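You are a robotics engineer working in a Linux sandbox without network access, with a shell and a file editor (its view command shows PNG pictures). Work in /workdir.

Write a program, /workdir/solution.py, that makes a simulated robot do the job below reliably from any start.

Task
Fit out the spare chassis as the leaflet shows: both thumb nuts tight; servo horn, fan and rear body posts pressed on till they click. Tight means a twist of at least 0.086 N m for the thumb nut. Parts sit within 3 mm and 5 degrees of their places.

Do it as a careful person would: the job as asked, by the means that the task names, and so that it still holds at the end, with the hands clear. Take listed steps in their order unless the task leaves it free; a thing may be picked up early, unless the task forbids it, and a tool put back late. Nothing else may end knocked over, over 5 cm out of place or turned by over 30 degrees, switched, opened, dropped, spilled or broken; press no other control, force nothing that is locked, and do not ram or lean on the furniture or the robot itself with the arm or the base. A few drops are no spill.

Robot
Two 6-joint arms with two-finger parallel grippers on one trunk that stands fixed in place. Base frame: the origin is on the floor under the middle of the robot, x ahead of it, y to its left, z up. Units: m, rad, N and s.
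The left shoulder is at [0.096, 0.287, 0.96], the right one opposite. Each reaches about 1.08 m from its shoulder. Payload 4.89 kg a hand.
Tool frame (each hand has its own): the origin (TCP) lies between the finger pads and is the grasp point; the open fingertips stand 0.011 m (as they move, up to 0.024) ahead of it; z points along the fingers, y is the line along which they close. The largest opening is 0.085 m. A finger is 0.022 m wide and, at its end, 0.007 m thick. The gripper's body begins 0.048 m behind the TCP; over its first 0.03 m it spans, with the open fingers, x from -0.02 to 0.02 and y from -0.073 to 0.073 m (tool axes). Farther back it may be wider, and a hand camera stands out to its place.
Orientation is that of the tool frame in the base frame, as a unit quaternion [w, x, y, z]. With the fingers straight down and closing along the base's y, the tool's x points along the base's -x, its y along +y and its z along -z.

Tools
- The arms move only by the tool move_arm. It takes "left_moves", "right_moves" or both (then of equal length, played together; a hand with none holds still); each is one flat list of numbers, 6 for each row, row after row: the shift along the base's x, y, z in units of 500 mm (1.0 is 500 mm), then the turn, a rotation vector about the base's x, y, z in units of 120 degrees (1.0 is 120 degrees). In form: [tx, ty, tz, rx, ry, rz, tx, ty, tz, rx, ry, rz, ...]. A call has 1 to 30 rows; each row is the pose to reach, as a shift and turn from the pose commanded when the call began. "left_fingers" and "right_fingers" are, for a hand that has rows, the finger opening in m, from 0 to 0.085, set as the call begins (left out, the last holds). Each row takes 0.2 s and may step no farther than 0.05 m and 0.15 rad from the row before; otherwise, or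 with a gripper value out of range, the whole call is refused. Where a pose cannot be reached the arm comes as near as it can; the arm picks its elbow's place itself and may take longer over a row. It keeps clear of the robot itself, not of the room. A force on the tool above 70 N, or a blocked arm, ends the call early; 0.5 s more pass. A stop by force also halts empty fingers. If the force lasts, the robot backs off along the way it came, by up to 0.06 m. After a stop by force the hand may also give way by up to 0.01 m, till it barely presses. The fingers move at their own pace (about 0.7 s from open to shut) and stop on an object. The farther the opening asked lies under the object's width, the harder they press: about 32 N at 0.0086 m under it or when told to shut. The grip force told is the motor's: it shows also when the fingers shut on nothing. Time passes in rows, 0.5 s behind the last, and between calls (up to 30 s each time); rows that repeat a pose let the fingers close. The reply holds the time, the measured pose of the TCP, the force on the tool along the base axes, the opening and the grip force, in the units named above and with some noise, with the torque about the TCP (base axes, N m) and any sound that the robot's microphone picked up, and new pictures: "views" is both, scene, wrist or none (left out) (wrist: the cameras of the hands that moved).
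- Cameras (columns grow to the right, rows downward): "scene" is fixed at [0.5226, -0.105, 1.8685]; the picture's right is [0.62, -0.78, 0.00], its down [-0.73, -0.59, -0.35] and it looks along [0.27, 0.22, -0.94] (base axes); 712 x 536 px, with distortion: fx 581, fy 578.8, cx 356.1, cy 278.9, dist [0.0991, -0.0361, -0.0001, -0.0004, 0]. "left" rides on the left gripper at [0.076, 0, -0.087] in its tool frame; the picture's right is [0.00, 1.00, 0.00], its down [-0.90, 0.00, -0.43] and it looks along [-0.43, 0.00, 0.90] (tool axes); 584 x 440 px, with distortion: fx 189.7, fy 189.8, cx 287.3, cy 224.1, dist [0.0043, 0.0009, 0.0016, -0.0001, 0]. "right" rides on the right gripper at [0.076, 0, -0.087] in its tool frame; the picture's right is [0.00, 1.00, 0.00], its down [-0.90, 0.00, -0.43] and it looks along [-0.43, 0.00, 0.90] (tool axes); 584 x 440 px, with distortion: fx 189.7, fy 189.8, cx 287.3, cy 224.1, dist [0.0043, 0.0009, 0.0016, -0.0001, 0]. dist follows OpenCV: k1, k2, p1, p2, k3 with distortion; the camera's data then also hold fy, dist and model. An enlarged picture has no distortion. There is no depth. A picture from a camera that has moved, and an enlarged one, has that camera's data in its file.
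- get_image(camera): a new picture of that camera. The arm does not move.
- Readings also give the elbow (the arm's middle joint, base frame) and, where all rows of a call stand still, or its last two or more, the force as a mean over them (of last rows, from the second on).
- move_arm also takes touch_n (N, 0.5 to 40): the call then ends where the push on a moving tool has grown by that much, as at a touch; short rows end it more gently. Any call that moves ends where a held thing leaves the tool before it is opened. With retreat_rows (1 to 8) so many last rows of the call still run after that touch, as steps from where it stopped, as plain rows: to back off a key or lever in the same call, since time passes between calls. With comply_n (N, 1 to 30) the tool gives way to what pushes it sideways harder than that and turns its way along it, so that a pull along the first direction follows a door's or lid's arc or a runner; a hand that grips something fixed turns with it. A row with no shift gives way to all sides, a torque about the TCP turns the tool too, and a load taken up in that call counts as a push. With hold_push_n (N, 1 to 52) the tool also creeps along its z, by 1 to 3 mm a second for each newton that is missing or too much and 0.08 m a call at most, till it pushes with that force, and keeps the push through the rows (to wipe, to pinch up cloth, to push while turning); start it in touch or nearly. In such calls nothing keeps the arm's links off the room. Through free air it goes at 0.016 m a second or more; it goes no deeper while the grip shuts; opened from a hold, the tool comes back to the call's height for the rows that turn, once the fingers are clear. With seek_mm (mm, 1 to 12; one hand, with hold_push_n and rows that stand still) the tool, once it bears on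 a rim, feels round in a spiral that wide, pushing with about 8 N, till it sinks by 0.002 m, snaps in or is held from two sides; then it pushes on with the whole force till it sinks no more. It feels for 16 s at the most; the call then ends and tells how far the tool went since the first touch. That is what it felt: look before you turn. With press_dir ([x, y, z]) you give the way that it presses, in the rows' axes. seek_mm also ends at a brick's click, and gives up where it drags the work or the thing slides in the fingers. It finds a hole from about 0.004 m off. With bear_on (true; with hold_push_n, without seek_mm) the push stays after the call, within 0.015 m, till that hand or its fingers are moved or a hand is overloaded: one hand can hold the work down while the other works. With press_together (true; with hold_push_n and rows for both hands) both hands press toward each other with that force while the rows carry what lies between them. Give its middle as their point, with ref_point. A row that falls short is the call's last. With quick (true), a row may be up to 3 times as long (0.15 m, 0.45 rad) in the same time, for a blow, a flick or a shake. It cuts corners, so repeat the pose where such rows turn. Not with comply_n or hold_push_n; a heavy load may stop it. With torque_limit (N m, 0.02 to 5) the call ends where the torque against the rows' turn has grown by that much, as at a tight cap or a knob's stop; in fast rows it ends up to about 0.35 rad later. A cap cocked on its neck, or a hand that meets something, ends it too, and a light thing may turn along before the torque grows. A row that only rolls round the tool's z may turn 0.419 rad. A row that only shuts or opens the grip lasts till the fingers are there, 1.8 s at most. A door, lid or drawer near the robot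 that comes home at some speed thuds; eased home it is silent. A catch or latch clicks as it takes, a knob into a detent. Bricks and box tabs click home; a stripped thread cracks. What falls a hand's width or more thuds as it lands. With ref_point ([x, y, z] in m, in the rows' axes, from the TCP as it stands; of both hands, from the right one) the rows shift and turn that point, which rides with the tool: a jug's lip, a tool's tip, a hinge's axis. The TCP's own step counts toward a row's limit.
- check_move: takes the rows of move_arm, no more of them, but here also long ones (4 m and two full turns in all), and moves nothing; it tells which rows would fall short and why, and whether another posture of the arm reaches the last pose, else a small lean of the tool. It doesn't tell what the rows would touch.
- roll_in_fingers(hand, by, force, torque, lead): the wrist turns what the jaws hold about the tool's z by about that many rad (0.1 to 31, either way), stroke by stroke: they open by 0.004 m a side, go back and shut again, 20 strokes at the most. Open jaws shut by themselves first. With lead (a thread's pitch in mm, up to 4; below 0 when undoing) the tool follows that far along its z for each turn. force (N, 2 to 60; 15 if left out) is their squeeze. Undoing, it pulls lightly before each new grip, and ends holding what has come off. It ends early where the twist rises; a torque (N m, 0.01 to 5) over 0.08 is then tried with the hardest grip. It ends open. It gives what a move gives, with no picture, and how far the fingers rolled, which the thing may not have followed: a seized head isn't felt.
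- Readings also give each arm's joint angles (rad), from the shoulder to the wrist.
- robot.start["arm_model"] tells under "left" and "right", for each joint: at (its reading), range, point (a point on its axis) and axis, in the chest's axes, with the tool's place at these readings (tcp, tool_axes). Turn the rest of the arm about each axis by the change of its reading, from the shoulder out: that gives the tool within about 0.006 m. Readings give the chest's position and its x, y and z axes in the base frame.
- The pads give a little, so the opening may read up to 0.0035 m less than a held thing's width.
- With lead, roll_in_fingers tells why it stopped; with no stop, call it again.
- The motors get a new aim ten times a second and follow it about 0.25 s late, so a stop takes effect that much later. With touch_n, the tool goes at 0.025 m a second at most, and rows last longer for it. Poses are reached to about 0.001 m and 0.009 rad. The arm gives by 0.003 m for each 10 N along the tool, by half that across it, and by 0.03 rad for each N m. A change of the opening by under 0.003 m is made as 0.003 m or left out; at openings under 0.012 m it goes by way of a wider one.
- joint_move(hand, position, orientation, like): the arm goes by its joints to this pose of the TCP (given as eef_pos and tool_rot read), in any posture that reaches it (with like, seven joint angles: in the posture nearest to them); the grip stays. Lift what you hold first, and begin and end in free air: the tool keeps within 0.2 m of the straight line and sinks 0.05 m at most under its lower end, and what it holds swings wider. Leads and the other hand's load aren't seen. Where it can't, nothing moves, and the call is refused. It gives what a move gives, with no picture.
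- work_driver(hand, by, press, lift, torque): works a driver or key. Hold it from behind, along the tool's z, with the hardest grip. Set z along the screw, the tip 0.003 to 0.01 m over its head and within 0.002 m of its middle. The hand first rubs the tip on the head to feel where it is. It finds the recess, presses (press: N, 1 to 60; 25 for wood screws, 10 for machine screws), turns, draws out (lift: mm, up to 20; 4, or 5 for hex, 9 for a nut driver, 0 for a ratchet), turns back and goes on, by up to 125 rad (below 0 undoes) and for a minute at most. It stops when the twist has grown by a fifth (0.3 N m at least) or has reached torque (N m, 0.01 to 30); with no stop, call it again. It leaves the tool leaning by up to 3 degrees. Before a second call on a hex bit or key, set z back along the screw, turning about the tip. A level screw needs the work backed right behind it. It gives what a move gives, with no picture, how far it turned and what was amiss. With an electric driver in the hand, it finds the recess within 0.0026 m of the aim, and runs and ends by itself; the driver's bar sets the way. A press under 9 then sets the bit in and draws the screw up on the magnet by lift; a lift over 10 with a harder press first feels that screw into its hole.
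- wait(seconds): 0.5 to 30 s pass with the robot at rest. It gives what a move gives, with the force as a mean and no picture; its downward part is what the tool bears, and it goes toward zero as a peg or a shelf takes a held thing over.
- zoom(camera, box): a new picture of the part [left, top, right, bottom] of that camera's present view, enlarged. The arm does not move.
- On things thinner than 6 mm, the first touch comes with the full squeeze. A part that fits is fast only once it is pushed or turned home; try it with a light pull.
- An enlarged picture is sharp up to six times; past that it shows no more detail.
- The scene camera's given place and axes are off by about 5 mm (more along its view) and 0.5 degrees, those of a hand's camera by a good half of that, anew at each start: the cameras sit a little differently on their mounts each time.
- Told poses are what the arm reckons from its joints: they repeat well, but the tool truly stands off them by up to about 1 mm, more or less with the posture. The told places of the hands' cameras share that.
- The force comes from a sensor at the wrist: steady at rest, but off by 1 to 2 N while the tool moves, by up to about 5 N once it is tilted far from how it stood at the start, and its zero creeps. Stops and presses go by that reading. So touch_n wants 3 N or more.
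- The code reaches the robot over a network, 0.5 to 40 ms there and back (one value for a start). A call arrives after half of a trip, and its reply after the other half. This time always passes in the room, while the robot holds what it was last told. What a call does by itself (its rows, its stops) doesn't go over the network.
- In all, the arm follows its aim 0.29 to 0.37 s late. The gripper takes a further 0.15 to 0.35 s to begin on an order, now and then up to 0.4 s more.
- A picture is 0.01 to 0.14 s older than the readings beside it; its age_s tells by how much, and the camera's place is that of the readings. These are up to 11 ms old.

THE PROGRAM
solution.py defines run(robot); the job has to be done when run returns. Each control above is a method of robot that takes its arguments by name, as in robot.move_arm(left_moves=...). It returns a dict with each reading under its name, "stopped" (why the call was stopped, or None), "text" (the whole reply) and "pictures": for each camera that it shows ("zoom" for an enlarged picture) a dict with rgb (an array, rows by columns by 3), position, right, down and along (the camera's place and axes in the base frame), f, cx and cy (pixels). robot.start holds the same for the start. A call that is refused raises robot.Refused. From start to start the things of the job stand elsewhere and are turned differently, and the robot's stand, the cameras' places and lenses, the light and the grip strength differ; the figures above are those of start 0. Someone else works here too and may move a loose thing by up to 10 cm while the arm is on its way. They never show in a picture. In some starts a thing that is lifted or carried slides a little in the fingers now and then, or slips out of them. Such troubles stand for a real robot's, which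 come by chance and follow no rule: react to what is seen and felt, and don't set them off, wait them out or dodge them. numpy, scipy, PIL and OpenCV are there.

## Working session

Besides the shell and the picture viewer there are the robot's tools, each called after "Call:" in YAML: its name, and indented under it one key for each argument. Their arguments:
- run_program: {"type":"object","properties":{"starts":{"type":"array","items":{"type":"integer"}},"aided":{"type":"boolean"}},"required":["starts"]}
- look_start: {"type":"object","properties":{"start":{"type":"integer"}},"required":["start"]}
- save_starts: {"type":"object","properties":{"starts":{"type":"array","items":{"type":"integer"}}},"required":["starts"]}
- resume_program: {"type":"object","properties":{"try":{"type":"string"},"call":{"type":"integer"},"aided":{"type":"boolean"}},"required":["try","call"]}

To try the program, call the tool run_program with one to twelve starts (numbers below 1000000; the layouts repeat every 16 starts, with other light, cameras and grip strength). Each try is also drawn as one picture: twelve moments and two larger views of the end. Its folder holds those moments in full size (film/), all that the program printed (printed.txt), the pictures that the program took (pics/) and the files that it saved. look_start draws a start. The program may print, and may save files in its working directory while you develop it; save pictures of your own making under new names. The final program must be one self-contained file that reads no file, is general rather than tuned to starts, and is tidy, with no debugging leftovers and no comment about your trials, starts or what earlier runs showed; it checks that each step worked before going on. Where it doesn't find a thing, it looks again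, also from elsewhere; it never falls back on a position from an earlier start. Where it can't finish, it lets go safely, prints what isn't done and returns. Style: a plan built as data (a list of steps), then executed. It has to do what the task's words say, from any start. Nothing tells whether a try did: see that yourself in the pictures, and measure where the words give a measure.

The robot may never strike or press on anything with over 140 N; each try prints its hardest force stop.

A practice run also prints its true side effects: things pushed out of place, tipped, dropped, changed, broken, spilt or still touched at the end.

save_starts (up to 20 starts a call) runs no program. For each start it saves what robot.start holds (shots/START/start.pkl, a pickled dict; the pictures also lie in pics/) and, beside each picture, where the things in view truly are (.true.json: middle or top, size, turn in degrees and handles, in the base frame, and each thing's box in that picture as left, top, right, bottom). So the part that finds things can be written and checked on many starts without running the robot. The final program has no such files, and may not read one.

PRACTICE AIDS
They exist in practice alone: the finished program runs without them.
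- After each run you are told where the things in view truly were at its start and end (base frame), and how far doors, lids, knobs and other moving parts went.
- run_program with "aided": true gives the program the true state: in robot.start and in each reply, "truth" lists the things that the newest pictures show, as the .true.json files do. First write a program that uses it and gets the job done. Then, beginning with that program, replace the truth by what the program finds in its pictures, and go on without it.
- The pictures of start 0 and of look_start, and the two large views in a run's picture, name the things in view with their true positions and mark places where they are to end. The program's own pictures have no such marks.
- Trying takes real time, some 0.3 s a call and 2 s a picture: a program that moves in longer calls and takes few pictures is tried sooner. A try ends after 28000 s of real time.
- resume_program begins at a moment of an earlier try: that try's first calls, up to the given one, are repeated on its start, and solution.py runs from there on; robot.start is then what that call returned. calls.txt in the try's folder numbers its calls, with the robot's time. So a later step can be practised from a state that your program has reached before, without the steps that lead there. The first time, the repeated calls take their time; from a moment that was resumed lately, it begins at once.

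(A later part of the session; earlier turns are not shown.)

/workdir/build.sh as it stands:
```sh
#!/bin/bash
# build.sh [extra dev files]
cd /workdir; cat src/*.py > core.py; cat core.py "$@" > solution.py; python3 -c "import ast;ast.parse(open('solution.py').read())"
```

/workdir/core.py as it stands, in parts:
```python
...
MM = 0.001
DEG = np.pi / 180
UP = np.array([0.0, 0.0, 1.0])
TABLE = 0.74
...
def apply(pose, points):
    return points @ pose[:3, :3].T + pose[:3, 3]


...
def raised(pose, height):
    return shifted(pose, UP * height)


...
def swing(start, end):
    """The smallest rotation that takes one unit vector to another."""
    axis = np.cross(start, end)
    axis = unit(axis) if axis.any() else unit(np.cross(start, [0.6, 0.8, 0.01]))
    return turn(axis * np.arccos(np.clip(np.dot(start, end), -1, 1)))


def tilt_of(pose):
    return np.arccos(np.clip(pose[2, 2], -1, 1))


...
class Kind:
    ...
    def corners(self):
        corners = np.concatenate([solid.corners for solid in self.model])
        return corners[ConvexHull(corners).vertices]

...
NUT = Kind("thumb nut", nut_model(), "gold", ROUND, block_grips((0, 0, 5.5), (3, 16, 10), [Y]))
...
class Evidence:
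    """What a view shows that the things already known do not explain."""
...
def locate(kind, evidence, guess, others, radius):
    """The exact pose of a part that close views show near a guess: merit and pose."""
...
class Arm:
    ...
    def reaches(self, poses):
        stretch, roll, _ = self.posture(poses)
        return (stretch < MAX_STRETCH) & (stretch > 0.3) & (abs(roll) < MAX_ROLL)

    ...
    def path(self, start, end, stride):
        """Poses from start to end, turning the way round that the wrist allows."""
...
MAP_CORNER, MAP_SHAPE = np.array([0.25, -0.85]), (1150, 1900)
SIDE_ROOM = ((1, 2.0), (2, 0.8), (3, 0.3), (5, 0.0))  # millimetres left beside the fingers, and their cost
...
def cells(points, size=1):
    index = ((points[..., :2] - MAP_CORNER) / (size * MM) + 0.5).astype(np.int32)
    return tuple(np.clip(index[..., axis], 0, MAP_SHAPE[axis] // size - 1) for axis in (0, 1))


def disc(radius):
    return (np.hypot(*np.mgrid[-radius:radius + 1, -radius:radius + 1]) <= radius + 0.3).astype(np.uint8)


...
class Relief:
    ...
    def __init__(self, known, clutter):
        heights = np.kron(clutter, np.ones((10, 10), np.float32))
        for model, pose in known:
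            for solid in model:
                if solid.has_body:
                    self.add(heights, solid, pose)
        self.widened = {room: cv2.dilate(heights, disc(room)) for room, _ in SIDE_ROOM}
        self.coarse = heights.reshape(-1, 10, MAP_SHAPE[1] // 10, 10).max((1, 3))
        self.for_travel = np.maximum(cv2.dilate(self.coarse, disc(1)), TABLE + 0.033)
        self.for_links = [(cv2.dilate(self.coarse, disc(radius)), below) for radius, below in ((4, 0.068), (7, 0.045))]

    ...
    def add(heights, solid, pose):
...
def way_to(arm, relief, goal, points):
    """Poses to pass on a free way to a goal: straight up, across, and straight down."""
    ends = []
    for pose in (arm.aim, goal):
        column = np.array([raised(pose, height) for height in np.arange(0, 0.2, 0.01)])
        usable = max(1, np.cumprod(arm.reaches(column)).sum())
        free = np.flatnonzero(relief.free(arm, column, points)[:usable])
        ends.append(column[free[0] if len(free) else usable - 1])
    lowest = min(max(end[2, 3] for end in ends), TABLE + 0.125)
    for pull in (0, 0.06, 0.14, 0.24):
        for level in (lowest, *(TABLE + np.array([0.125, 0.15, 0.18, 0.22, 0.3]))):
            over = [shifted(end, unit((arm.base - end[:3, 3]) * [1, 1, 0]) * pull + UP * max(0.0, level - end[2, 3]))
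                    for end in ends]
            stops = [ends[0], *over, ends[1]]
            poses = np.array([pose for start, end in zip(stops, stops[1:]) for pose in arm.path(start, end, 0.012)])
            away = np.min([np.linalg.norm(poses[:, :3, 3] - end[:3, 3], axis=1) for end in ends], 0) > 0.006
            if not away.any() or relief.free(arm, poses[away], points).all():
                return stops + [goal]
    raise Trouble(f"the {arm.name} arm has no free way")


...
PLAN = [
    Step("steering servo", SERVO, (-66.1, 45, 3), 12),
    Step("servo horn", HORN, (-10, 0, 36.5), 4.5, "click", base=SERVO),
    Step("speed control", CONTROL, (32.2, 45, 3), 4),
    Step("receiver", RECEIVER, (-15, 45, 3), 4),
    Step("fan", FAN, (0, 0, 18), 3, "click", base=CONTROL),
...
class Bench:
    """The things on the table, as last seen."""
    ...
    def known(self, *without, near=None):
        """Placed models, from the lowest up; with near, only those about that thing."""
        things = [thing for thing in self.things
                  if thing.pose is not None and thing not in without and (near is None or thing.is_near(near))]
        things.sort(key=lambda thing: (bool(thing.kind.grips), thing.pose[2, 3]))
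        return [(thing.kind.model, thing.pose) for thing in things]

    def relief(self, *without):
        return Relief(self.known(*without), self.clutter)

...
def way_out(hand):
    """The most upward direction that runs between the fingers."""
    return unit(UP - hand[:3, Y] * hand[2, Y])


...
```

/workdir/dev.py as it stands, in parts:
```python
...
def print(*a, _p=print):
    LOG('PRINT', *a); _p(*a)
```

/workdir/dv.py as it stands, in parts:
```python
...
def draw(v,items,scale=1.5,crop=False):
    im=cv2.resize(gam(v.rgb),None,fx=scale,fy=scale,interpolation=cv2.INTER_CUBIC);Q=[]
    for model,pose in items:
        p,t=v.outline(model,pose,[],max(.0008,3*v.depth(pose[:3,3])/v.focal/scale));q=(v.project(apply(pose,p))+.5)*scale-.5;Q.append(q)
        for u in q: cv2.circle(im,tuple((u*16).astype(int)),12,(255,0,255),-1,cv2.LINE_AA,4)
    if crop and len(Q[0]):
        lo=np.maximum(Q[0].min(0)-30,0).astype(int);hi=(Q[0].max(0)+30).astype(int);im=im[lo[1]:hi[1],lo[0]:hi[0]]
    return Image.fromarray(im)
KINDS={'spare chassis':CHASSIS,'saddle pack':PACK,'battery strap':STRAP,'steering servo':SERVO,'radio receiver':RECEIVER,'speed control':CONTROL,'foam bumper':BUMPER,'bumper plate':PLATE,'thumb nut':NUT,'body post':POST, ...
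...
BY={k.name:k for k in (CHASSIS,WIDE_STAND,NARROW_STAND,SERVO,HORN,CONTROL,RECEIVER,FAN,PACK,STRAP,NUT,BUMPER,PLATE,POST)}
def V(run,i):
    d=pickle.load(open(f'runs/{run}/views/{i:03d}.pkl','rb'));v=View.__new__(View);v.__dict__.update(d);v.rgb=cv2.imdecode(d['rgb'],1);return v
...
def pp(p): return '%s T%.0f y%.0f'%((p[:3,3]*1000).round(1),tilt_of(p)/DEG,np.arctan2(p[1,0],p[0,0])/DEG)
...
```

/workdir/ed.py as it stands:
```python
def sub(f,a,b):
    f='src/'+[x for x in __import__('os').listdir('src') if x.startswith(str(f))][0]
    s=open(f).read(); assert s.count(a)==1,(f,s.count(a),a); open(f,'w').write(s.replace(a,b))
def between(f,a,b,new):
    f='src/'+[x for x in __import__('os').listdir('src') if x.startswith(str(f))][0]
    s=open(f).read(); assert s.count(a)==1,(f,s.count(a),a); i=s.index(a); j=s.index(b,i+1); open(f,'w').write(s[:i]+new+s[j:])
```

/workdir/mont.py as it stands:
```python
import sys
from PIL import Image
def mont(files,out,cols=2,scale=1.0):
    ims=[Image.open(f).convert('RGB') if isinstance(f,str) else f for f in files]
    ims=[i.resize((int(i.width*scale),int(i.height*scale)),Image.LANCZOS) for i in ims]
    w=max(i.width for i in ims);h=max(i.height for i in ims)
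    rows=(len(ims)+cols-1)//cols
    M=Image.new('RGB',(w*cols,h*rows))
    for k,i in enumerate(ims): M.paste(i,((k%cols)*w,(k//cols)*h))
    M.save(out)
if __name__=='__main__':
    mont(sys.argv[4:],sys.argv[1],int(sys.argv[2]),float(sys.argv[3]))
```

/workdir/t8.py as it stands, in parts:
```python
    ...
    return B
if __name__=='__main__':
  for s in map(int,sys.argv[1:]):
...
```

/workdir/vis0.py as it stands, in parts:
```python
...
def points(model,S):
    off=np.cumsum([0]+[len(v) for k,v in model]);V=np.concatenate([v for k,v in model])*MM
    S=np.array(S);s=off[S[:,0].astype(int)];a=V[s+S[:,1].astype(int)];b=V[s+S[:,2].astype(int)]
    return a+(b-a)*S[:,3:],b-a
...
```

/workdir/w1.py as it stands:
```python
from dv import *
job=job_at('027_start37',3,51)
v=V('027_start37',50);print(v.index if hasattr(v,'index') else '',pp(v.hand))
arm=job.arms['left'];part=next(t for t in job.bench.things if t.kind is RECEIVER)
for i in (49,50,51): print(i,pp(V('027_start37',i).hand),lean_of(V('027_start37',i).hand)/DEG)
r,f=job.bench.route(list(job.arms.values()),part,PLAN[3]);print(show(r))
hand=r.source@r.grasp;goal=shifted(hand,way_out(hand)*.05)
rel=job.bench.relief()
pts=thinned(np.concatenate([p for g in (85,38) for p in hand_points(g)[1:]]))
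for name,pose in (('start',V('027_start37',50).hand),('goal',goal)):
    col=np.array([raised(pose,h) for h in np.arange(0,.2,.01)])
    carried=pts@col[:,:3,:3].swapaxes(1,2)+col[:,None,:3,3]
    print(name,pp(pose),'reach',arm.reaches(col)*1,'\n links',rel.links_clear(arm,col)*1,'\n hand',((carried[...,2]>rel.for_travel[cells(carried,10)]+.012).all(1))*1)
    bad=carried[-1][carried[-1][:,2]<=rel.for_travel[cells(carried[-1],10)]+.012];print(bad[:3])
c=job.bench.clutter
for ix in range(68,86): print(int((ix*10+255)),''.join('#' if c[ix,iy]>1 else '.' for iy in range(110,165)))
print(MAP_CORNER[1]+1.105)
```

```bash
cd /workdir && export OMP_NUM_THREADS=1 && python3 - <<'E'
from PIL import Image
from mont import mont
from dv import *
I=[Image.open('shots/5/pics/000_scene.png').convert('RGB')]+[draw(V('027_start37',i),[],1.22) for i in (5,)]
mont(I,'v/a.png',2)
E
```

```text
(no output)
```

View /workdir/v/a.png

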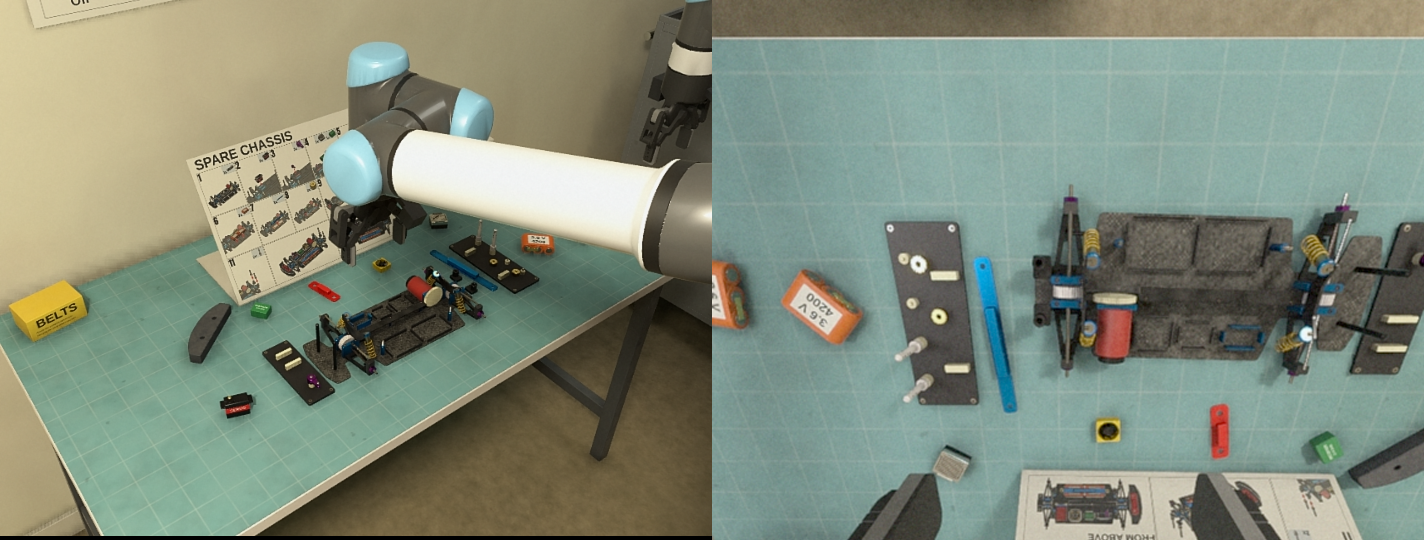

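```bash
cd /workdir && export OMP_NUM_THREADS=1 && python3 - <<'E'
from PIL import Image
from mont import mont
I=[Image.open(f'shots/{s}/pics/000_scene.png').convert('RGB').resize((445,335),Image.LANCZOS) for s in range(16)]
mont(I,'v/a.png',4)
E
```

```text
(no output)
```

View /workdir/v/a.png

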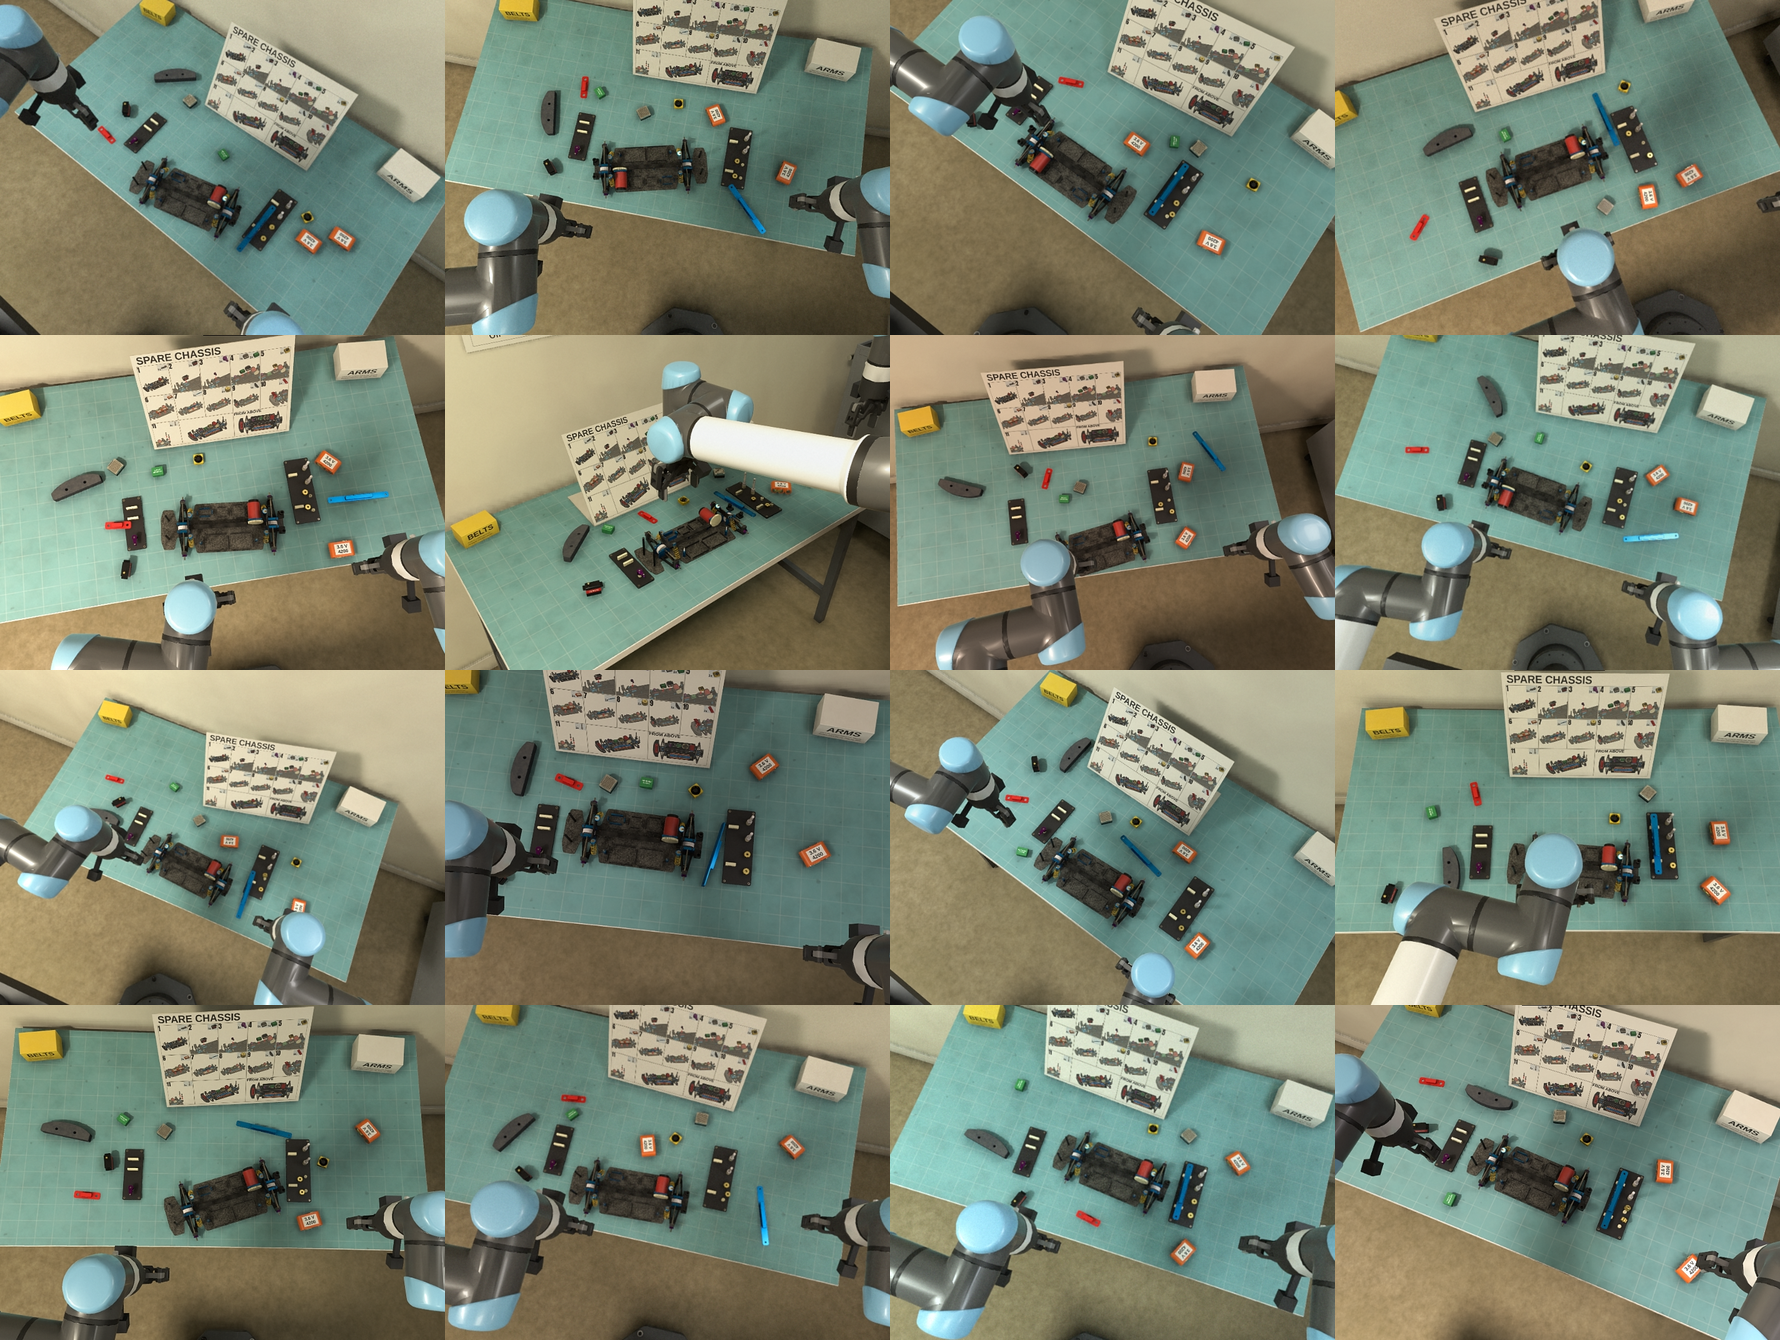

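```bash
cd /workdir && export OMP_NUM_THREADS=1 && cp -r src old/src_4 && python3 - <<'E'
from ed import *
sub(50,'''    index = ((points[..., :2] - MAP_CORNER) / (size * MM) + 0.5).astype(np.int32)''','''    index = (((points[..., :2] - MAP_CORNER) / MM + 0.5) / size).astype(np.int32)''')
between(50,'''        heights = np.kron(clutter''','''        self.for_links''','''        heights = np.full(MAP_SHAPE, TABLE, np.float32)
        for model, pose in known:
            for solid in model:
                if solid.has_body:
                    self.add(heights, solid, pose)
        coarse = heights.reshape(-1, 10, MAP_SHAPE[1] // 10, 10).max((1, 3))
        heights = np.maximum(heights, np.kron(clutter, np.ones((10, 10), np.float32)))
        self.widened = {room: cv2.dilate(heights, disc(room)) for room, _ in SIDE_ROOM}
        self.coarse = np.maximum(coarse, clutter)
        self.for_travel = np.maximum(cv2.dilate(coarse, np.ones((3, 3), np.uint8)), clutter.clip(TABLE + 0.033))
''')
E
./build.sh && python3 w1.py | head -12; grep -n "post" runs/027_start35/log.txt | cut -c1-200 | head -40
```

```text
50 [917.7 513.9 918.7] T168 y-176
49 [973.  442.2 919. ] T168 y-176 11.735568531375602
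50 [917.7 513.9 918.7] T168 y-176 11.720008655552087
51 [921.9 515.7 915.5] T168 y-176 11.73211357304326
left c3.8 lean 15/15 w26/38/34 -> [834.1 289.9 743.1] T0 y88
start [917.7 513.9 918.7] T168 y-176 reach [1 1 1 1 1 1 1 1 1 1 1 1 1 1 1 1 1 1 1 1] 
 links [1 1 1 1 1 1 1 1 1 1 1 1 1 1 1 1 1 1 1 1] 
 hand [1 1 1 1 1 1 1 1 1 1 1 1 1 1 1 1 1 1 1 1]
[]
goal [973.7 477.1 821.2] T165 y-144 reach [1 1 1 1 1 1 1 1 1 1 1 1 1 1 1 1 1 1 1 1] 
 links [1 1 1 1 1 1 1 1 1 1 1 1 1 1 1 1 1 1 1 1] 
 hand [0 0 0 0 0 0 0 0 0 0 0 0 0 0 0 0 0 0 0 0]
38:  matches body post  0.64 [885.  -18.9 757.8] T0.0 y0.0 | 0.58 [1069.8  410.3  750. ] T0.0 y-10.5 [2s]
39:  matches body post  0.58 [1069.8  410.3  750. ] T0.0 y-10.5 | 0.57 [841.3 -19.  760.8] T0.0 y5.2 [1s]
43:> find  body post
44:> inspect  body post
50:= locate body post  [1069.8  410.3  750. ] T0.0 y-10.5  0.012 -> 0.614 [1076.6  420.3  742.3] T79.9 y-11.5 [8s]
51:= inspect  body post -> True [9s]
1066:> carry_out  motor side body post
1067:> mount  body post motor side body post
1068:> find  body post
1069:> inspect  body post
1075:= locate body post  [885.  -18.9 757.8] T0.0 y0.0  0.012 -> 0.952 [886.6 -19.9 757. ] T0.0 y8.8 
1076:= inspect  body post -> True [2s]
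1077:= route   body post motor side body post -> left c1.5 lean 7/8 w7/19/15 True [3s]
1078:> pick  body post left c1.5 lean 7/8 w7/19/15
1081:  fit pick body post share 0.88 d[ 0.1   0.16 -0.04] r[-0.04 -0.07  0.15] -> [886.7 -19.7 756.9] T0.1 y-21.1
1086:  fit learn_held body post share 0.90 d[0.18 0.02 0.02] r[ 0.   -0.04 -0.  ] -> [886.5 -19.9 757. ] T0.2 y-21.0
1087:> lift  left body post motor side body post
1089:= lift  left body post motor side body post -> True 
1090:> put_in_place  body post left c1.5 lean 7/8 w7/19/15 motor side body post
1091:> line_up  left body post motor side body post [0. 0. 0.] T0.0 y75.0
1094:  held body post share 0.73/0.74 d[ 0.05 -0.   -0.  ] r[ 0.03  0.04 -0.01]
1098:  held body post share 0.76/0.76 d[-0.03 -0.03  0.  ] r[ 0.05 -0.03 -0.  ]
1101:> seat  left body post motor side body post False
1106:= seat  left body post motor side body post False -> True 
1110:> confirm  body post motor side body post 0
1113:  confirmed motor side body post shares [0.82 0.83] off 0.1 0.0
1115:> carry_out  battery side body post
1116:> mount  body post battery side body post
1117:> find  body post
1118:> inspect  body post
1125:= locate body post  [1076.6  420.3  742.3] T79.9 y-11.5  0.012 -> 0.61 [1074.9  421.4  745.7] T94.2 y1.1 [6s]
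1126:= inspect  body post -> True [8s]
1127:! route there is no way to take the body post
1128:! mount there is no way to take the body post
1129:PRINT At the battery side body post: there is no way to take the body post.
1130:> recover  body post
1131:> mount  body post battery side body post
1132:> find  body post
1133:> inspect  body post
1140:= locate body post  [1074.9  421.4  745.7] T94.2 y1.1  0.012 -> 0.592 [1076.9  420.1  743.7] T79.0 y-13.8 [5s]
```

```bash
cd /workdir && export OMP_NUM_THREADS=1 && cat >> w1.py <<'E'
print(way_out(hand), pp(hand))
for q in (hand,goal):
    P=apply(q,pts);bad=P[P[:,2]<=rel.for_travel[cells(P,10)]+.012];print(len(bad),bad[bad[:,2]>.8][:4], P[:,0].max())
E
python3 w1.py | tail -8
```

```text
1075 ##########################..................##########.
1085 ##########################..................###########
1095 ##########################..................###########
1105 ##########################...................##########
0.255
[ 0. -0.  1.] [973.7 477.1 771.2] T165 y-144
147 [[1.02  0.42  0.809]] 1.0201135440866913
1 [[1.02  0.42  0.859]] 1.0201135524267744
```

```bash
cd /workdir && export OMP_NUM_THREADS=1 && python3 - <<'E'
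from ed import *
between(50,'''    ends = []
    for pose in (arm.aim, goal):''','''    lowest = min(''','''    ends, unchecked = [], []
    for pose in (arm.aim, goal):
        column = np.array([raised(pose, height) for height in np.arange(0, 0.2, 0.01)])
        usable = max(1, np.cumprod(arm.reaches(column)).sum())
        free = np.flatnonzero(relief.free(arm, column, points)[:usable])
        ends.append(column[free[0] if len(free) else usable - 1])
        beside_wall = not len(free) and ends[-1][2, 3] > TABLE + 0.17
        unchecked.append(0.04 if beside_wall else 0.006)
''')
sub(50,'''            away = np.min([np.linalg.norm(poses[:, :3, 3] - end[:3, 3], axis=1) for end in ends], 0) > 0.006
''','''            away = np.all([np.linalg.norm(poses[:, :3, 3] - end[:3, 3], axis=1) > near for end, near in zip(ends, unchecked)], 0)
''')
E
./build.sh && cat >> w1.py <<'E'
arm.aim=V('027_start37',50).hand
for p in way_to(arm,rel,goal,pts): print(pp(p))
E
python3 w1.py | tail -5; grep -n "servo" runs/027_start36/log.txt | grep -v "fit \|^[0-9]*:> \(find\|mount\)" | cut -c1-220 | head -70
```

```text
[917.7 513.9 918.7] T168 y-176
[917.7 513.9 918.7] T168 y-176
[ 973.7  477.1 1011.2] T165 y-144
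[ 973.7  477.1 1011.2] T165 y-144
[973.7 477.1 821.2] T165 y-144
33:  matches steering servo  0.50 [666.7 342.9 740. ] T0.0 y-17.3 | 0.50 [666.5 342.3 740. ] T0.0 y-14.9 [6s]
37:  matches servo horn  0.59 [753.8 307.2 757.6] T0.0 y-94.4 [3s]
71:> carry_out  steering servo
74:> inspect  steering servo
81:= locate steering servo  [666.7 342.9 740. ] T0.0 y-17.3  0.012 -> 0.89 [667.4 342.6 740.1] T0.0 y-13.6 [2s]
82:= inspect  steering servo -> True [4s]
83:= route   steering servo steering servo -> left c0.3 lean 0/0 w20/32/28 True [5s]
84:> pick  steering servo left c0.3 lean 0/0 w20/32/28
93:> lift  left steering servo steering servo
95:= lift  left steering servo steering servo -> True 
96:> put_in_place  steering servo left c0.3 lean 0/0 w20/32/28 steering servo
97:> line_up  left steering servo steering servo [0. 0. 0.] T0.0 y0.0
102:PRINT At the steering servo: the left arm did not arrive (stopped in row 4 (left hand): the held thing left the tool; the commanded pose is now the measured one).
103:> recover  steering servo
106:> inspect  steering servo
113:= locate steering servo  [683.6 312.3 740.1] T0.2 y-24.1  0.012 -> 0.453 [644.1 301.7 750.2] T89.6 y-29.7 [12s]
114:= inspect  steering servo -> False [15s]
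119:  matches steering servo   [8s]
120:  matches steering servo tumbled 0.59 [660.1 328.9 750.6] T83.0 y-30.7 | 0.55 [660.  328.7 750.6] T83.0 y-30.7 [63s]
121:> inspect  steering servo
128:= locate steering servo  [660.1 328.9 750.6] T83.0 y-30.7  0.012 -> 0.795 [660.9 331.  750.5] T90.1 y-29.9 [10s]
129:= inspect  steering servo -> True [12s]
130:= route   steering servo steering servo -> left c2.2 lean 60/30 w54/66/62 False [7s]
131:> pick  steering servo left c2.2 lean 60/30 w54/66/62
141:> lift  left steering servo steering servo
143:= lift  left steering servo steering servo -> True 
144:> set_down  left steering servo [860.  90. 740.] T0.0 y90.0 0.0618
147:  held steering servo share 0.79/0.81 d[-0.04 -0.03  0.08] r[0.   0.01 0.  ]
153:> inspect  steering servo
159:= locate steering servo  [860.1  90.2 740.6] T0.2 y90.3  0.012 -> 0.893 [860.6  89.9 740.1] T0.0 y90.3 [3s]
160:= inspect  steering servo -> True [5s]
161:= route   steering servo steering servo -> left c0.4 lean 0/0 w20/32/28 True 
162:> pick  steering servo left c0.4 lean 0/0 w20/32/28
171:> lift  left steering servo steering servo
173:= lift  left steering servo steering servo -> True 
174:> put_in_place  steering servo left c0.4 lean 0/0 w20/32/28 steering servo
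175:> line_up  left steering servo steering servo [0. 0. 0.] T0.0 y0.0
179:  held steering servo share 0.84/0.84 d[0.11 0.03 0.01] r[-0.06  0.15  0.03]
185:PRINT At the steering servo: the left arm did not arrive (stopped in row 2 (left hand): the held thing left the tool; the commanded pose is now the measured one).
186:> recover  steering servo
189:> inspect  steering servo
196:= locate steering servo  [797.   97.6 743.8] T0.2 y-95.9  0.012 -> 0.361 [845.7  97.3 748. ] T62.3 y-89.6 [16s]
197:= inspect  steering servo -> False [18s]
202:  matches steering servo  0.09 [788.3 325.1 740. ] T0.0 y179.7 | 0.08 [828.9  93.4 740. ] T0.0 y80.0 [7s]
203:  matches steering servo tumbled 0.22 [843.3  90.1 752. ] T65.5 y-100.1 | 0.08 [770.2 319.6 764. ] T90.0 y90.0 [54s]
204:> inspect  steering servo
210:= locate steering servo  [843.3  90.1 752. ] T65.5 y-100.1  0.012 -> 0.675 [814.2  95.8 766.7] T119.9 y79.7 [14s]
211:= inspect  steering servo -> True [16s]
212:= route   steering servo steering servo -> left c0.7 lean 0/0 w54/66/62 False [2s]
213:> pick  steering servo left c0.7 lean 0/0 w54/66/62
222:> lift  left steering servo steering servo
224:= lift  left steering servo steering servo -> True 
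225:> set_down  left steering servo [860.   90.  765.4] T119.9 y90.3 0.0618
228:  held steering servo share 0.97/0.97 d[ 0.03 -0.02 -0.01] r[ 0.01  0.04 -0.03]
234:> inspect  steering servo
241:= locate steering servo  [859.7  89.6 766.1] T119.7 y90.3  0.012 -> 0.428 [885.4  88.7 750.1] T92.3 y90.0 [12s]
242:= inspect  steering servo -> False [13s]
247:  matches steering servo  0.08 [867.   90.5 740. ] T0.0 y92.4 [4s]
248:  matches steering servo tumbled 0.35 [885.   90.2 764.7] T112.1 y-83.2 [41s]
249:> inspect  steering servo
255:= locate steering servo  [885.   90.2 764.7] T112.1 y-83.2  0.012 -> 0.419 [884.2  90.  751.2] T89.2 y90.0 [11s]
256:= inspect  steering servo -> False [12s]
267:  matches steering servo   [5s]
268:  matches steering servo tumbled 0.33 [886.7  89.1 759.2] T104.6 y-90.0 [42s]
269:> inspect  steering servo
275:= locate steering servo  [886.7  89.1 759.2] T104.6 y-90.0  0.012 -> 0.437 [884.7  89.8 750.6] T89.9 y-89.5 [9s]
276:= inspect  steering servo -> False [11s]
281:  matches steering servo   [5s]
282:  matches steering servo tumbled 0.31 [885.5  90.1 754.2] T94.9 y-84.3 [41s]
283:> inspect  steering servo
```

```bash
cd /workdir && export OMP_NUM_THREADS=1 && sed -n 225,256p runs/027_start36/log.txt | grep "view\|locate" | cut -c1-150; cat > w2.py <<'E'
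from dv import *
for i in range(8,34):
    v=V('027_start36',i)
    t=[t for t in (v.truth or []) if 'steering' in t['name']]
    if t: print(i,{k:(np.round(x,4).tolist() if k in('centre',) else x) for k,x in t[0].items() if k in ('centre','yaw','tilt')})
def rests(kind):
    hull=ConvexHull(kind.corners)
    vol=[(ConvexHull(s.corners).volume,s.corners.mean(0)) for s in kind.model if s.has_body]
    com=sum(v*c for v,c in vol)/sum(v for v,c in vol)
    out=[]
    for eq in hull.equations:
        n,h=eq[:3],-(eq[:3]@com+eq[3])
        touching=kind.corners[kind.corners@n+eq[3]>-0.25*MM]
        R=swing(n,-UP);P=((touching-com)@R.T)[:,:2]
        m=cv2.pointPolygonTest(cv2.convexHull((P*1000).astype(np.float32)),(0,0),True)
        if m>-0.3: out.append((m,n,h))
    keep=[]
    for m,n,h in sorted(out,key=lambda o:-o[0]):
        if all((S@n)@k[1]<np.cos(9*DEG) for k in keep for S in kind.symmetries): keep.append((m,n,h))
    return keep
for k in BY.values():
    if k.grips: print(k.name,' | '.join('m%.1f T%.0f az%.0f'%(m,np.arccos(-n[2])/DEG,np.arctan2(n[1],n[0])/DEG) for m,n,h in rests(k)))
E
python3 w2.py
```

```text
  view 39 zoom 3.0
  view 40 zoom 3.5
  view 41 zoom 5.8
= locate steering servo  [859.7  89.6 766.1] T119.7 y90.3  0.012 -> 0.428 [885.4  88.7 750.1] T92.3 y90.0 [12s]
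  view 42 zoom 1.7
  view 43 zoom 1.8
  view 44 zoom 3.6
  view 45 zoom 5.4
= locate steering servo  [885.   90.2 764.7] T112.1 y-83.2  0.012 -> 0.419 [884.2  90.  751.2] T89.2 y90.0 [11s]
8 {'centre': [0.667, 0.344, 0.76], 'yaw': -14.0, 'tilt': 0}
9 {'centre': [0.667, 0.344, 0.76], 'yaw': -14.0, 'tilt': 0}
10 {'centre': [0.667, 0.344, 0.76], 'yaw': -14.0, 'tilt': 0}
11 {'centre': [0.667, 0.344, 0.76], 'yaw': -14.0, 'tilt': 0}
12 {'centre': [0.667, 0.344, 0.76], 'yaw': -14.0, 'tilt': 0}
13 {'centre': [0.667, 0.344, 0.76], 'yaw': -14.0, 'tilt': 0}
14 {'centre': [0.667, 0.344, 0.76], 'yaw': -14.0, 'tilt': 0}
15 {'centre': [0.667, 0.344, 0.76], 'yaw': -14.0, 'tilt': 0}
16 {'centre': [0.667, 0.344, 0.76], 'yaw': -14.0, 'tilt': 0}
17 {'centre': [0.65, 0.314, 0.75], 'yaw': -30.0, 'tilt': 90}
18 {'centre': [0.65, 0.314, 0.75], 'yaw': -30.0, 'tilt': 90}
19 {'centre': [0.65, 0.314, 0.75], 'yaw': -30.0, 'tilt': 90}
20 {'centre': [0.65, 0.314, 0.75], 'yaw': -30.0, 'tilt': 90}
21 {'centre': [0.65, 0.314, 0.75], 'yaw': -30.0, 'tilt': 90}
22 {'centre': [0.65, 0.314, 0.75], 'yaw': -30.0, 'tilt': 90}
23 {'centre': [0.65, 0.314, 0.75], 'yaw': -30.0, 'tilt': 90}
24 {'centre': [0.65, 0.314, 0.75], 'yaw': -30.0, 'tilt': 90}
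25 {'centre': [0.86, 0.092, 0.79], 'yaw': 90.0, 'tilt': 0}
26 {'centre': [0.86, 0.091, 0.76], 'yaw': 90.0, 'tilt': 0}
27 {'centre': [0.86, 0.091, 0.76], 'yaw': 90.0, 'tilt': 0}
28 {'centre': [0.86, 0.091, 0.76], 'yaw': 90.0, 'tilt': 0}
29 {'centre': [0.86, 0.091, 0.761], 'yaw': 90.0, 'tilt': 0}
30 {'centre': [0.798, 0.098, 0.845], 'yaw': -96.0, 'tilt': 0}
31 {'centre': [0.832, 0.094, 0.755], 'yaw': -100.0, 'tilt': 119}
32 {'centre': [0.832, 0.094, 0.755], 'yaw': -100.0, 'tilt': 119}
33 {'centre': [0.832, 0.094, 0.755], 'yaw': -100.0, 'tilt': 119}
steering servo m15.4 T90 az-90 | m15.4 T90 az90 | m9.2 T0 az-180 | m8.2 T74 az-0 | m8.2 T74 az-180 | m5.4 T136 az-180 | m5.1 T165 az0 | m0.9 T162 az53 | m0.9 T162 az-52 | m0.7 T142 az-165 | m0.7 T142 az165
servo horn m3.7 T90 az-11 | m3.7 T90 az-169 | m2.8 T0 az-180 | m1.9 T170 az113 | m1.5 T168 az52 | m0.5 T50 az-24 | m0.5 T50 az-156 | m0.5 T135 az-3 | m0.5 T135 az-177 | m0.4 T90 az97 | m0.4 T90 az83 | m-0.0 T19 az-82 | m-0.1 T25 az-129 | m-0.1 T25 az-51
speed control m17.4 T180 az0 | m17.4 T0 az-180 | m1.2 T90 az-90 | m1.2 T90 az-0 | m-0.2 T90 az-45 | m-0.2 T94 az45
receiver m12.3 T180 az180 | m12.2 T0 az180 | m7.8 T90 az90 | m7.8 T90 az180
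fan m14.4 T0 az-180 | m14.4 T180 az180 | m5.4 T90 az90 | m0.7 T90 az45
battery pack m20.8 T0 az0 | m20.7 T180 az0 | m10.4 T90 az90
battery strap m8.6 T0 az-0 | m5.5 T180 az-0 | m5.0 T108 az-90
thumb nut m6.7 T0 az0 | m6.7 T180 az-0 | m1.0 T90 az-52 | m0.1 T51 az-53
foam bumper m17.7 T0 az0 | m17.7 T180 az180 | m10.2 T90 az0 | m3.1 T90 az-90 | m3.1 T90 az90 | m0.4 T90 az-179
bumper plate m10.6 T0 az180 | m5.5 T180 az-0 | m4.5 T119 az-90
body post m3.0 T0 az180 | m2.2 T180 az180 | m0.9 T94 az-83
```

```bash
cd /workdir && export OMP_NUM_THREADS=1 && python3 - <<'E'
from dv import *
for i in (40,44):
    v=V('027_start36',i)
    print([t for t in (v.truth or []) if 'steering' in t['name']])
mont([draw(V('027_start36',i),[],1.2) for i in (40,41,44,45)],'v/a.png',2)
E
```

```text
[{'name': 'steering servo', 'centre': [0.871, 0.091, 0.75], 'size': [0.054, 0.02, 0.041], 'yaw': -89.0, 'tilt': 90, 'foot_top_z': [0.74, 0.76]}]
[{'name': 'steering servo', 'centre': [0.871, 0.091, 0.75], 'size': [0.054, 0.02, 0.041], 'yaw': -89.0, 'tilt': 90, 'foot_top_z': [0.74, 0.76]}]
```

View /workdir/v/a.png

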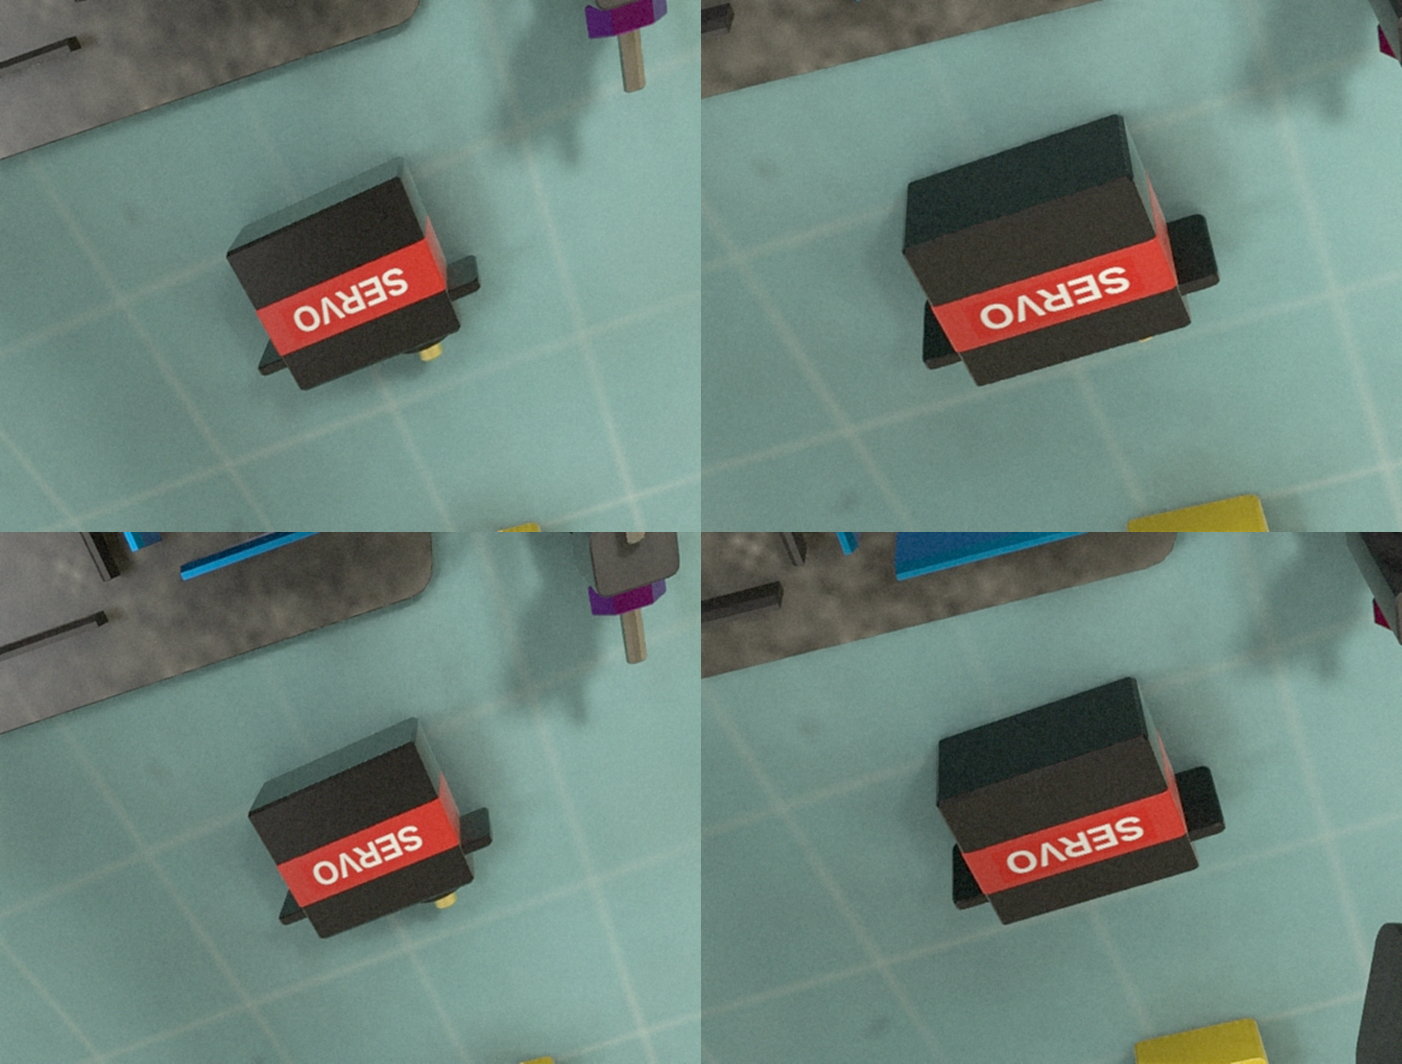

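```bash
cd /workdir && export OMP_NUM_THREADS=1 && ls runs | sed 's/_start.*//' | uniq -c | tail -12 | tr '\n' ' '; cat > tl.py <<'E'
# tl.py [part-of-2] : re-run the hard locate cases of the logs against the truth
from dv import *
import re,time,os
TN={v.name:k for k,v in KINDS.items()}
def cases():
    for d in sorted(glob.glob('runs/0[2-9]*')):
        if not os.path.exists(d+'/log.txt') or not os.path.exists(d+'/views'): continue
        run=d[5:];vs=[];seen=[]
        for l in open(d+'/log.txt'):
            m=re.match(r'  view (\d+)',l)
            if m: vs.append(int(m[1]))
            m=re.match(r'= locate (.*?)  \[(.*?)\].* -> ([-0-9.e]+) \[.*\] T([0-9.]+)',l)
            if m and (float(m[3])<.8 or float(m[4])>8):
                yield run,vs[-2:],m[1],np.array(m[2].split(),float)/1000,float(m[3]),float(m[4])
def load(run,vs,name,at):
    views=[V(run,i) for i in vs];b=Bench()
    try: later=V(run,vs[1]+1).things
    except Exception: later=views[1].things
    for t,(n,p,h,s),l in zip(b.things,views[1].things,later):
        t.pose=p if t.kind.grips else l[1];t.step=next((x for x in PLAN if x.name==s),None)
    part=min((t for t in b.things if t.kind.name==name and t.pose is not None),key=lambda t:np.linalg.norm(t.pose[:3,3]-at))
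    return views,b,part
def true_of(views,name,m):
    T=[t for t in views[1].truth or [] if t['name']==TN[name]]
    return min(T,key=lambda t:np.linalg.norm(t['centre']-m),default=None)
if __name__=='__main__':
  done=set();C=list(cases())
  for j,(run,vs,name,at,m0,t0) in enumerate(C):
    if len(sys.argv)>2 and sys.argv[2] not in name+run: continue
    views,b,part=load(run,vs,name,at);t=true_of(views,name,part.middle)
    if t is None: continue
    key=(name,tuple(t['centre']),tuple((part.middle*70).round()))
    if key in done: continue
    done.add(key)
    if len(sys.argv)>1 and sys.argv[1] in '01' and len(done)%2!=int(sys.argv[1]): continue
    c=time.time();ev=[Evidence(v,b.known(part)) for v in views]
    m,p=locate(part.kind,ev,part.pose,b.known(part,near=part),0.012)
    e=np.linalg.norm(apply(p,part.kind.middle)-t['centre'])*1000;dt=abs(tilt_of(p)/DEG-t['tilt'])
    if part.kind is NUT: dt=min(dt,180-dt)
    print('%s %-11s v%d %-8s guess%3.0f T%3d | was %.2f T%3.0f | %.2f T%3.0f e%4.1f %2.0fs'%('  ' if e<4 and dt<6 else 'XX',run.replace('start',''),vs[0],name.split()[-1],np.linalg.norm(part.middle-t['centre'])*1000,t['tilt'],m0,t0,m,tilt_of(p)/DEG,e,time.time()-c),flush=True)
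E
(python3 tl.py 0 > /tmp/a0 2>&1 & python3 tl.py 1 > /tmp/a1 2>&1; wait); sort -k1.4 /tmp/a0 /tmp/a1
```

```text
      1 016       1 017       1 018       1 019       1 020       1 021       1 022       1 023       2 024       2 025       6 026      12 027    025_16      v103 strap    guess  2 T  0 | was 0.84 T172 | 0.81 T  2 e 1.5 11s
XX 025_16      v14 servo    guess281 T  0 | was 0.03 T  0 | 0.03 T  0 e304.9  9s
XX 025_16      v16 servo    guess279 T  0 | was 0.04 T 27 | 0.04 T 27 e304.2 11s
   025_16      v34 servo    guess  2 T  0 | was 0.62 T  0 | 0.62 T  0 e 1.0  8s
XX 025_2       v14 servo    guess424 T  0 | was 0.21 T150 | 0.14 T  0 e429.0  9s
   025_2       v64 fan      guess  1 T  0 | was 0.80 T  0 | 0.77 T  0 e 0.9  7s
   025_2       v72 fan      guess  3 T  0 | was 0.72 T  1 | 0.72 T  1 e 1.1  6s
XX 025_2       v75 fan      guess164 T  0 | was 0.26 T 96 | 0.21 T 96 e149.3  5s
   025_2       v79 fan      guess  9 T  0 | was 0.73 T  0 | 0.73 T  0 e 1.3  5s
   025_2       v87 fan      guess  1 T  0 | was 0.74 T  1 | 0.74 T  1 e 0.8  6s
   025_2       v93 fan      guess  1 T  0 | was 0.76 T  1 | 0.75 T  1 e 1.1  7s
   025_2       v99 fan      guess  2 T  0 | was 0.76 T  0 | 0.76 T  0 e 0.9  8s
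   026_1       v113 plate    guess  1 T  0 | was 0.75 T  0 | 0.75 T  0 e 2.2 16s
XX 026_1       v45 pack     guess 73 T  0 | was 0.45 T 19 | 0.45 T 19 e30.5  6s
XX 026_15      v11 servo    guess 87 T 90 | was 0.16 T 14 | 0.16 T 14 e75.7 11s
   026_15      v121 strap    guess  1 T  0 | was 0.74 T  8 | 0.74 T  0 e 1.4 11s
   026_15      v130 nut      guess  2 T 38 | was 1.01 T 37 | 1.01 T 37 e 0.6  0s
   026_15      v145 nut      guess  1 T 90 | was 0.98 T 91 | 0.98 T 91 e 0.9  4s
   026_15      v15 servo    guess  4 T 90 | was 0.73 T 88 | 0.73 T 89 e 1.5  5s
XX 026_15      v96 pack     guess 49 T  0 | was 0.38 T 17 | 0.38 T 17 e18.2  7s
   026_3       v40 fan      guess  4 T  0 | was 0.72 T  0 | 0.72 T  0 e 2.2  3s
XX 026_3       v84 nut      guess176 T  0 | was 0.42 T 98 | 0.42 T 98 e175.2  5s
   026_8       v104 nut      guess  3 T 42 | was 1.04 T 41 | 1.04 T 41 e 0.9  0s
   026_8       v69 strap    guess  6 T  7 | was 0.85 T173 | 0.84 T  7 e 0.8  8s
   026_8       v71 strap    guess  9 T  7 | was 0.86 T172 | 0.85 T 10 e 2.8  1s
XX 026_9       v101 strap    guess  7 T108 | was 0.70 T116 | 0.70 T116 e 2.3  9s
XX 026_9       v103 strap    guess  2 T108 | was 0.73 T116 | 0.73 T116 e 2.0  8s
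XX 027_34      v24 horn     guess 20 T 90 | was 0.69 T 84 | 0.69 T 84 e 8.6  9s
   027_34      v29 horn     guess 12 T180 | was 0.84 T179 | 0.84 T179 e 2.8  7s
XX 027_34      v54 receiver guess 71 T  0 | was 0.00 T 45 | 0.00 T 45 e95.9  4s
XX 027_35      v129 post     guess379 T  0 | was 0.61 T 94 | 0.61 T 94 e381.3  3s
XX 027_35      v7 post     guess468 T  0 | was 0.61 T 80 | 0.61 T 80 e460.2  5s
XX 027_36      v17 servo    guess 35 T 90 | was 0.45 T 90 | 0.45 T 90 e 7.0  7s
   027_36      v21 servo    guess  4 T 90 | was 0.80 T 90 | 0.79 T 90 e 1.1  8s
XX 027_36      v31 servo    guess 36 T119 | was 0.36 T 62 | 0.36 T 62 e 5.1  7s
   027_36      v35 servo    guess  9 T119 | was 0.68 T120 | 0.68 T120 e 2.1  7s
XX 027_36      v40 servo    guess  9 T 90 | was 0.43 T 92 | 0.43 T 92 e 6.5  6s
XX 027_36      v57 servo    guess 11 T 90 | was 0.41 T 90 | 0.41 T 90 e 7.2  6s
XX 027_36      v59 servo    guess133 T 90 | was 0.19 T101 | 0.19 T101 e114.6 10s
XX 027_36      v84 servo    guess122 T 90 | was 0.11 T143 | 0.11 T143 e111.0  8s
XX 027_37      v33 control  guess 78 T  0 | was 0.00 T 25 | 0.00 T 25 e54.1  6s
XX 027_38      v68 strap    guess  1 T  0 | was 0.78 T  8 | 0.77 T  8 e 1.7  7s
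XX 027_39      v81 pack     guess 93 T  0 | was -0.03 T120 | -0.03 T120 e150.0  4s
   027_41      v116 nut      guess  1 T  0 | was 0.74 T  0 | 0.75 T  0 e 0.8  4s
XX 027_41      v126 bumper   guess220 T  0 | was 0.06 T 67 | 0.06 T 67 e245.9  6s
   027_41      v139 bumper   guess  2 T  0 | was 0.55 T  0 | 0.55 T  0 e 1.1  5s
   027_41      v141 bumper   guess  1 T  0 | was 0.55 T  0 | 0.55 T  0 e 1.2  6s
XX 027_41      v84 strap    guess  5 T108 | was 0.72 T118 | 0.72 T118 e 1.8  8s
   027_42      v62 pack     guess  2 T  0 | was 0.77 T  0 | 0.77 T  0 e 2.1  5s
XX 027_45      v108 bumper   guess 63 T  0 | was 0.41 T 18 | 0.41 T 18 e17.6  8s
   027_45      v79 strap    guess  1 T  0 | was 0.77 T  4 | 0.77 T  4 e 0.7 12s
   027_46      v17 strap    guess  5 T  0 | was 0.79 T  0 | 0.79 T  0 e 2.3  9s
   027_47      v123 nut      guess  2 T 90 | was 0.87 T 89 | 0.87 T 89 e 0.7  0s
   027_47      v13 nut      guess  8 T 90 | was 0.96 T 89 | 0.96 T 89 e 1.8  6s
```

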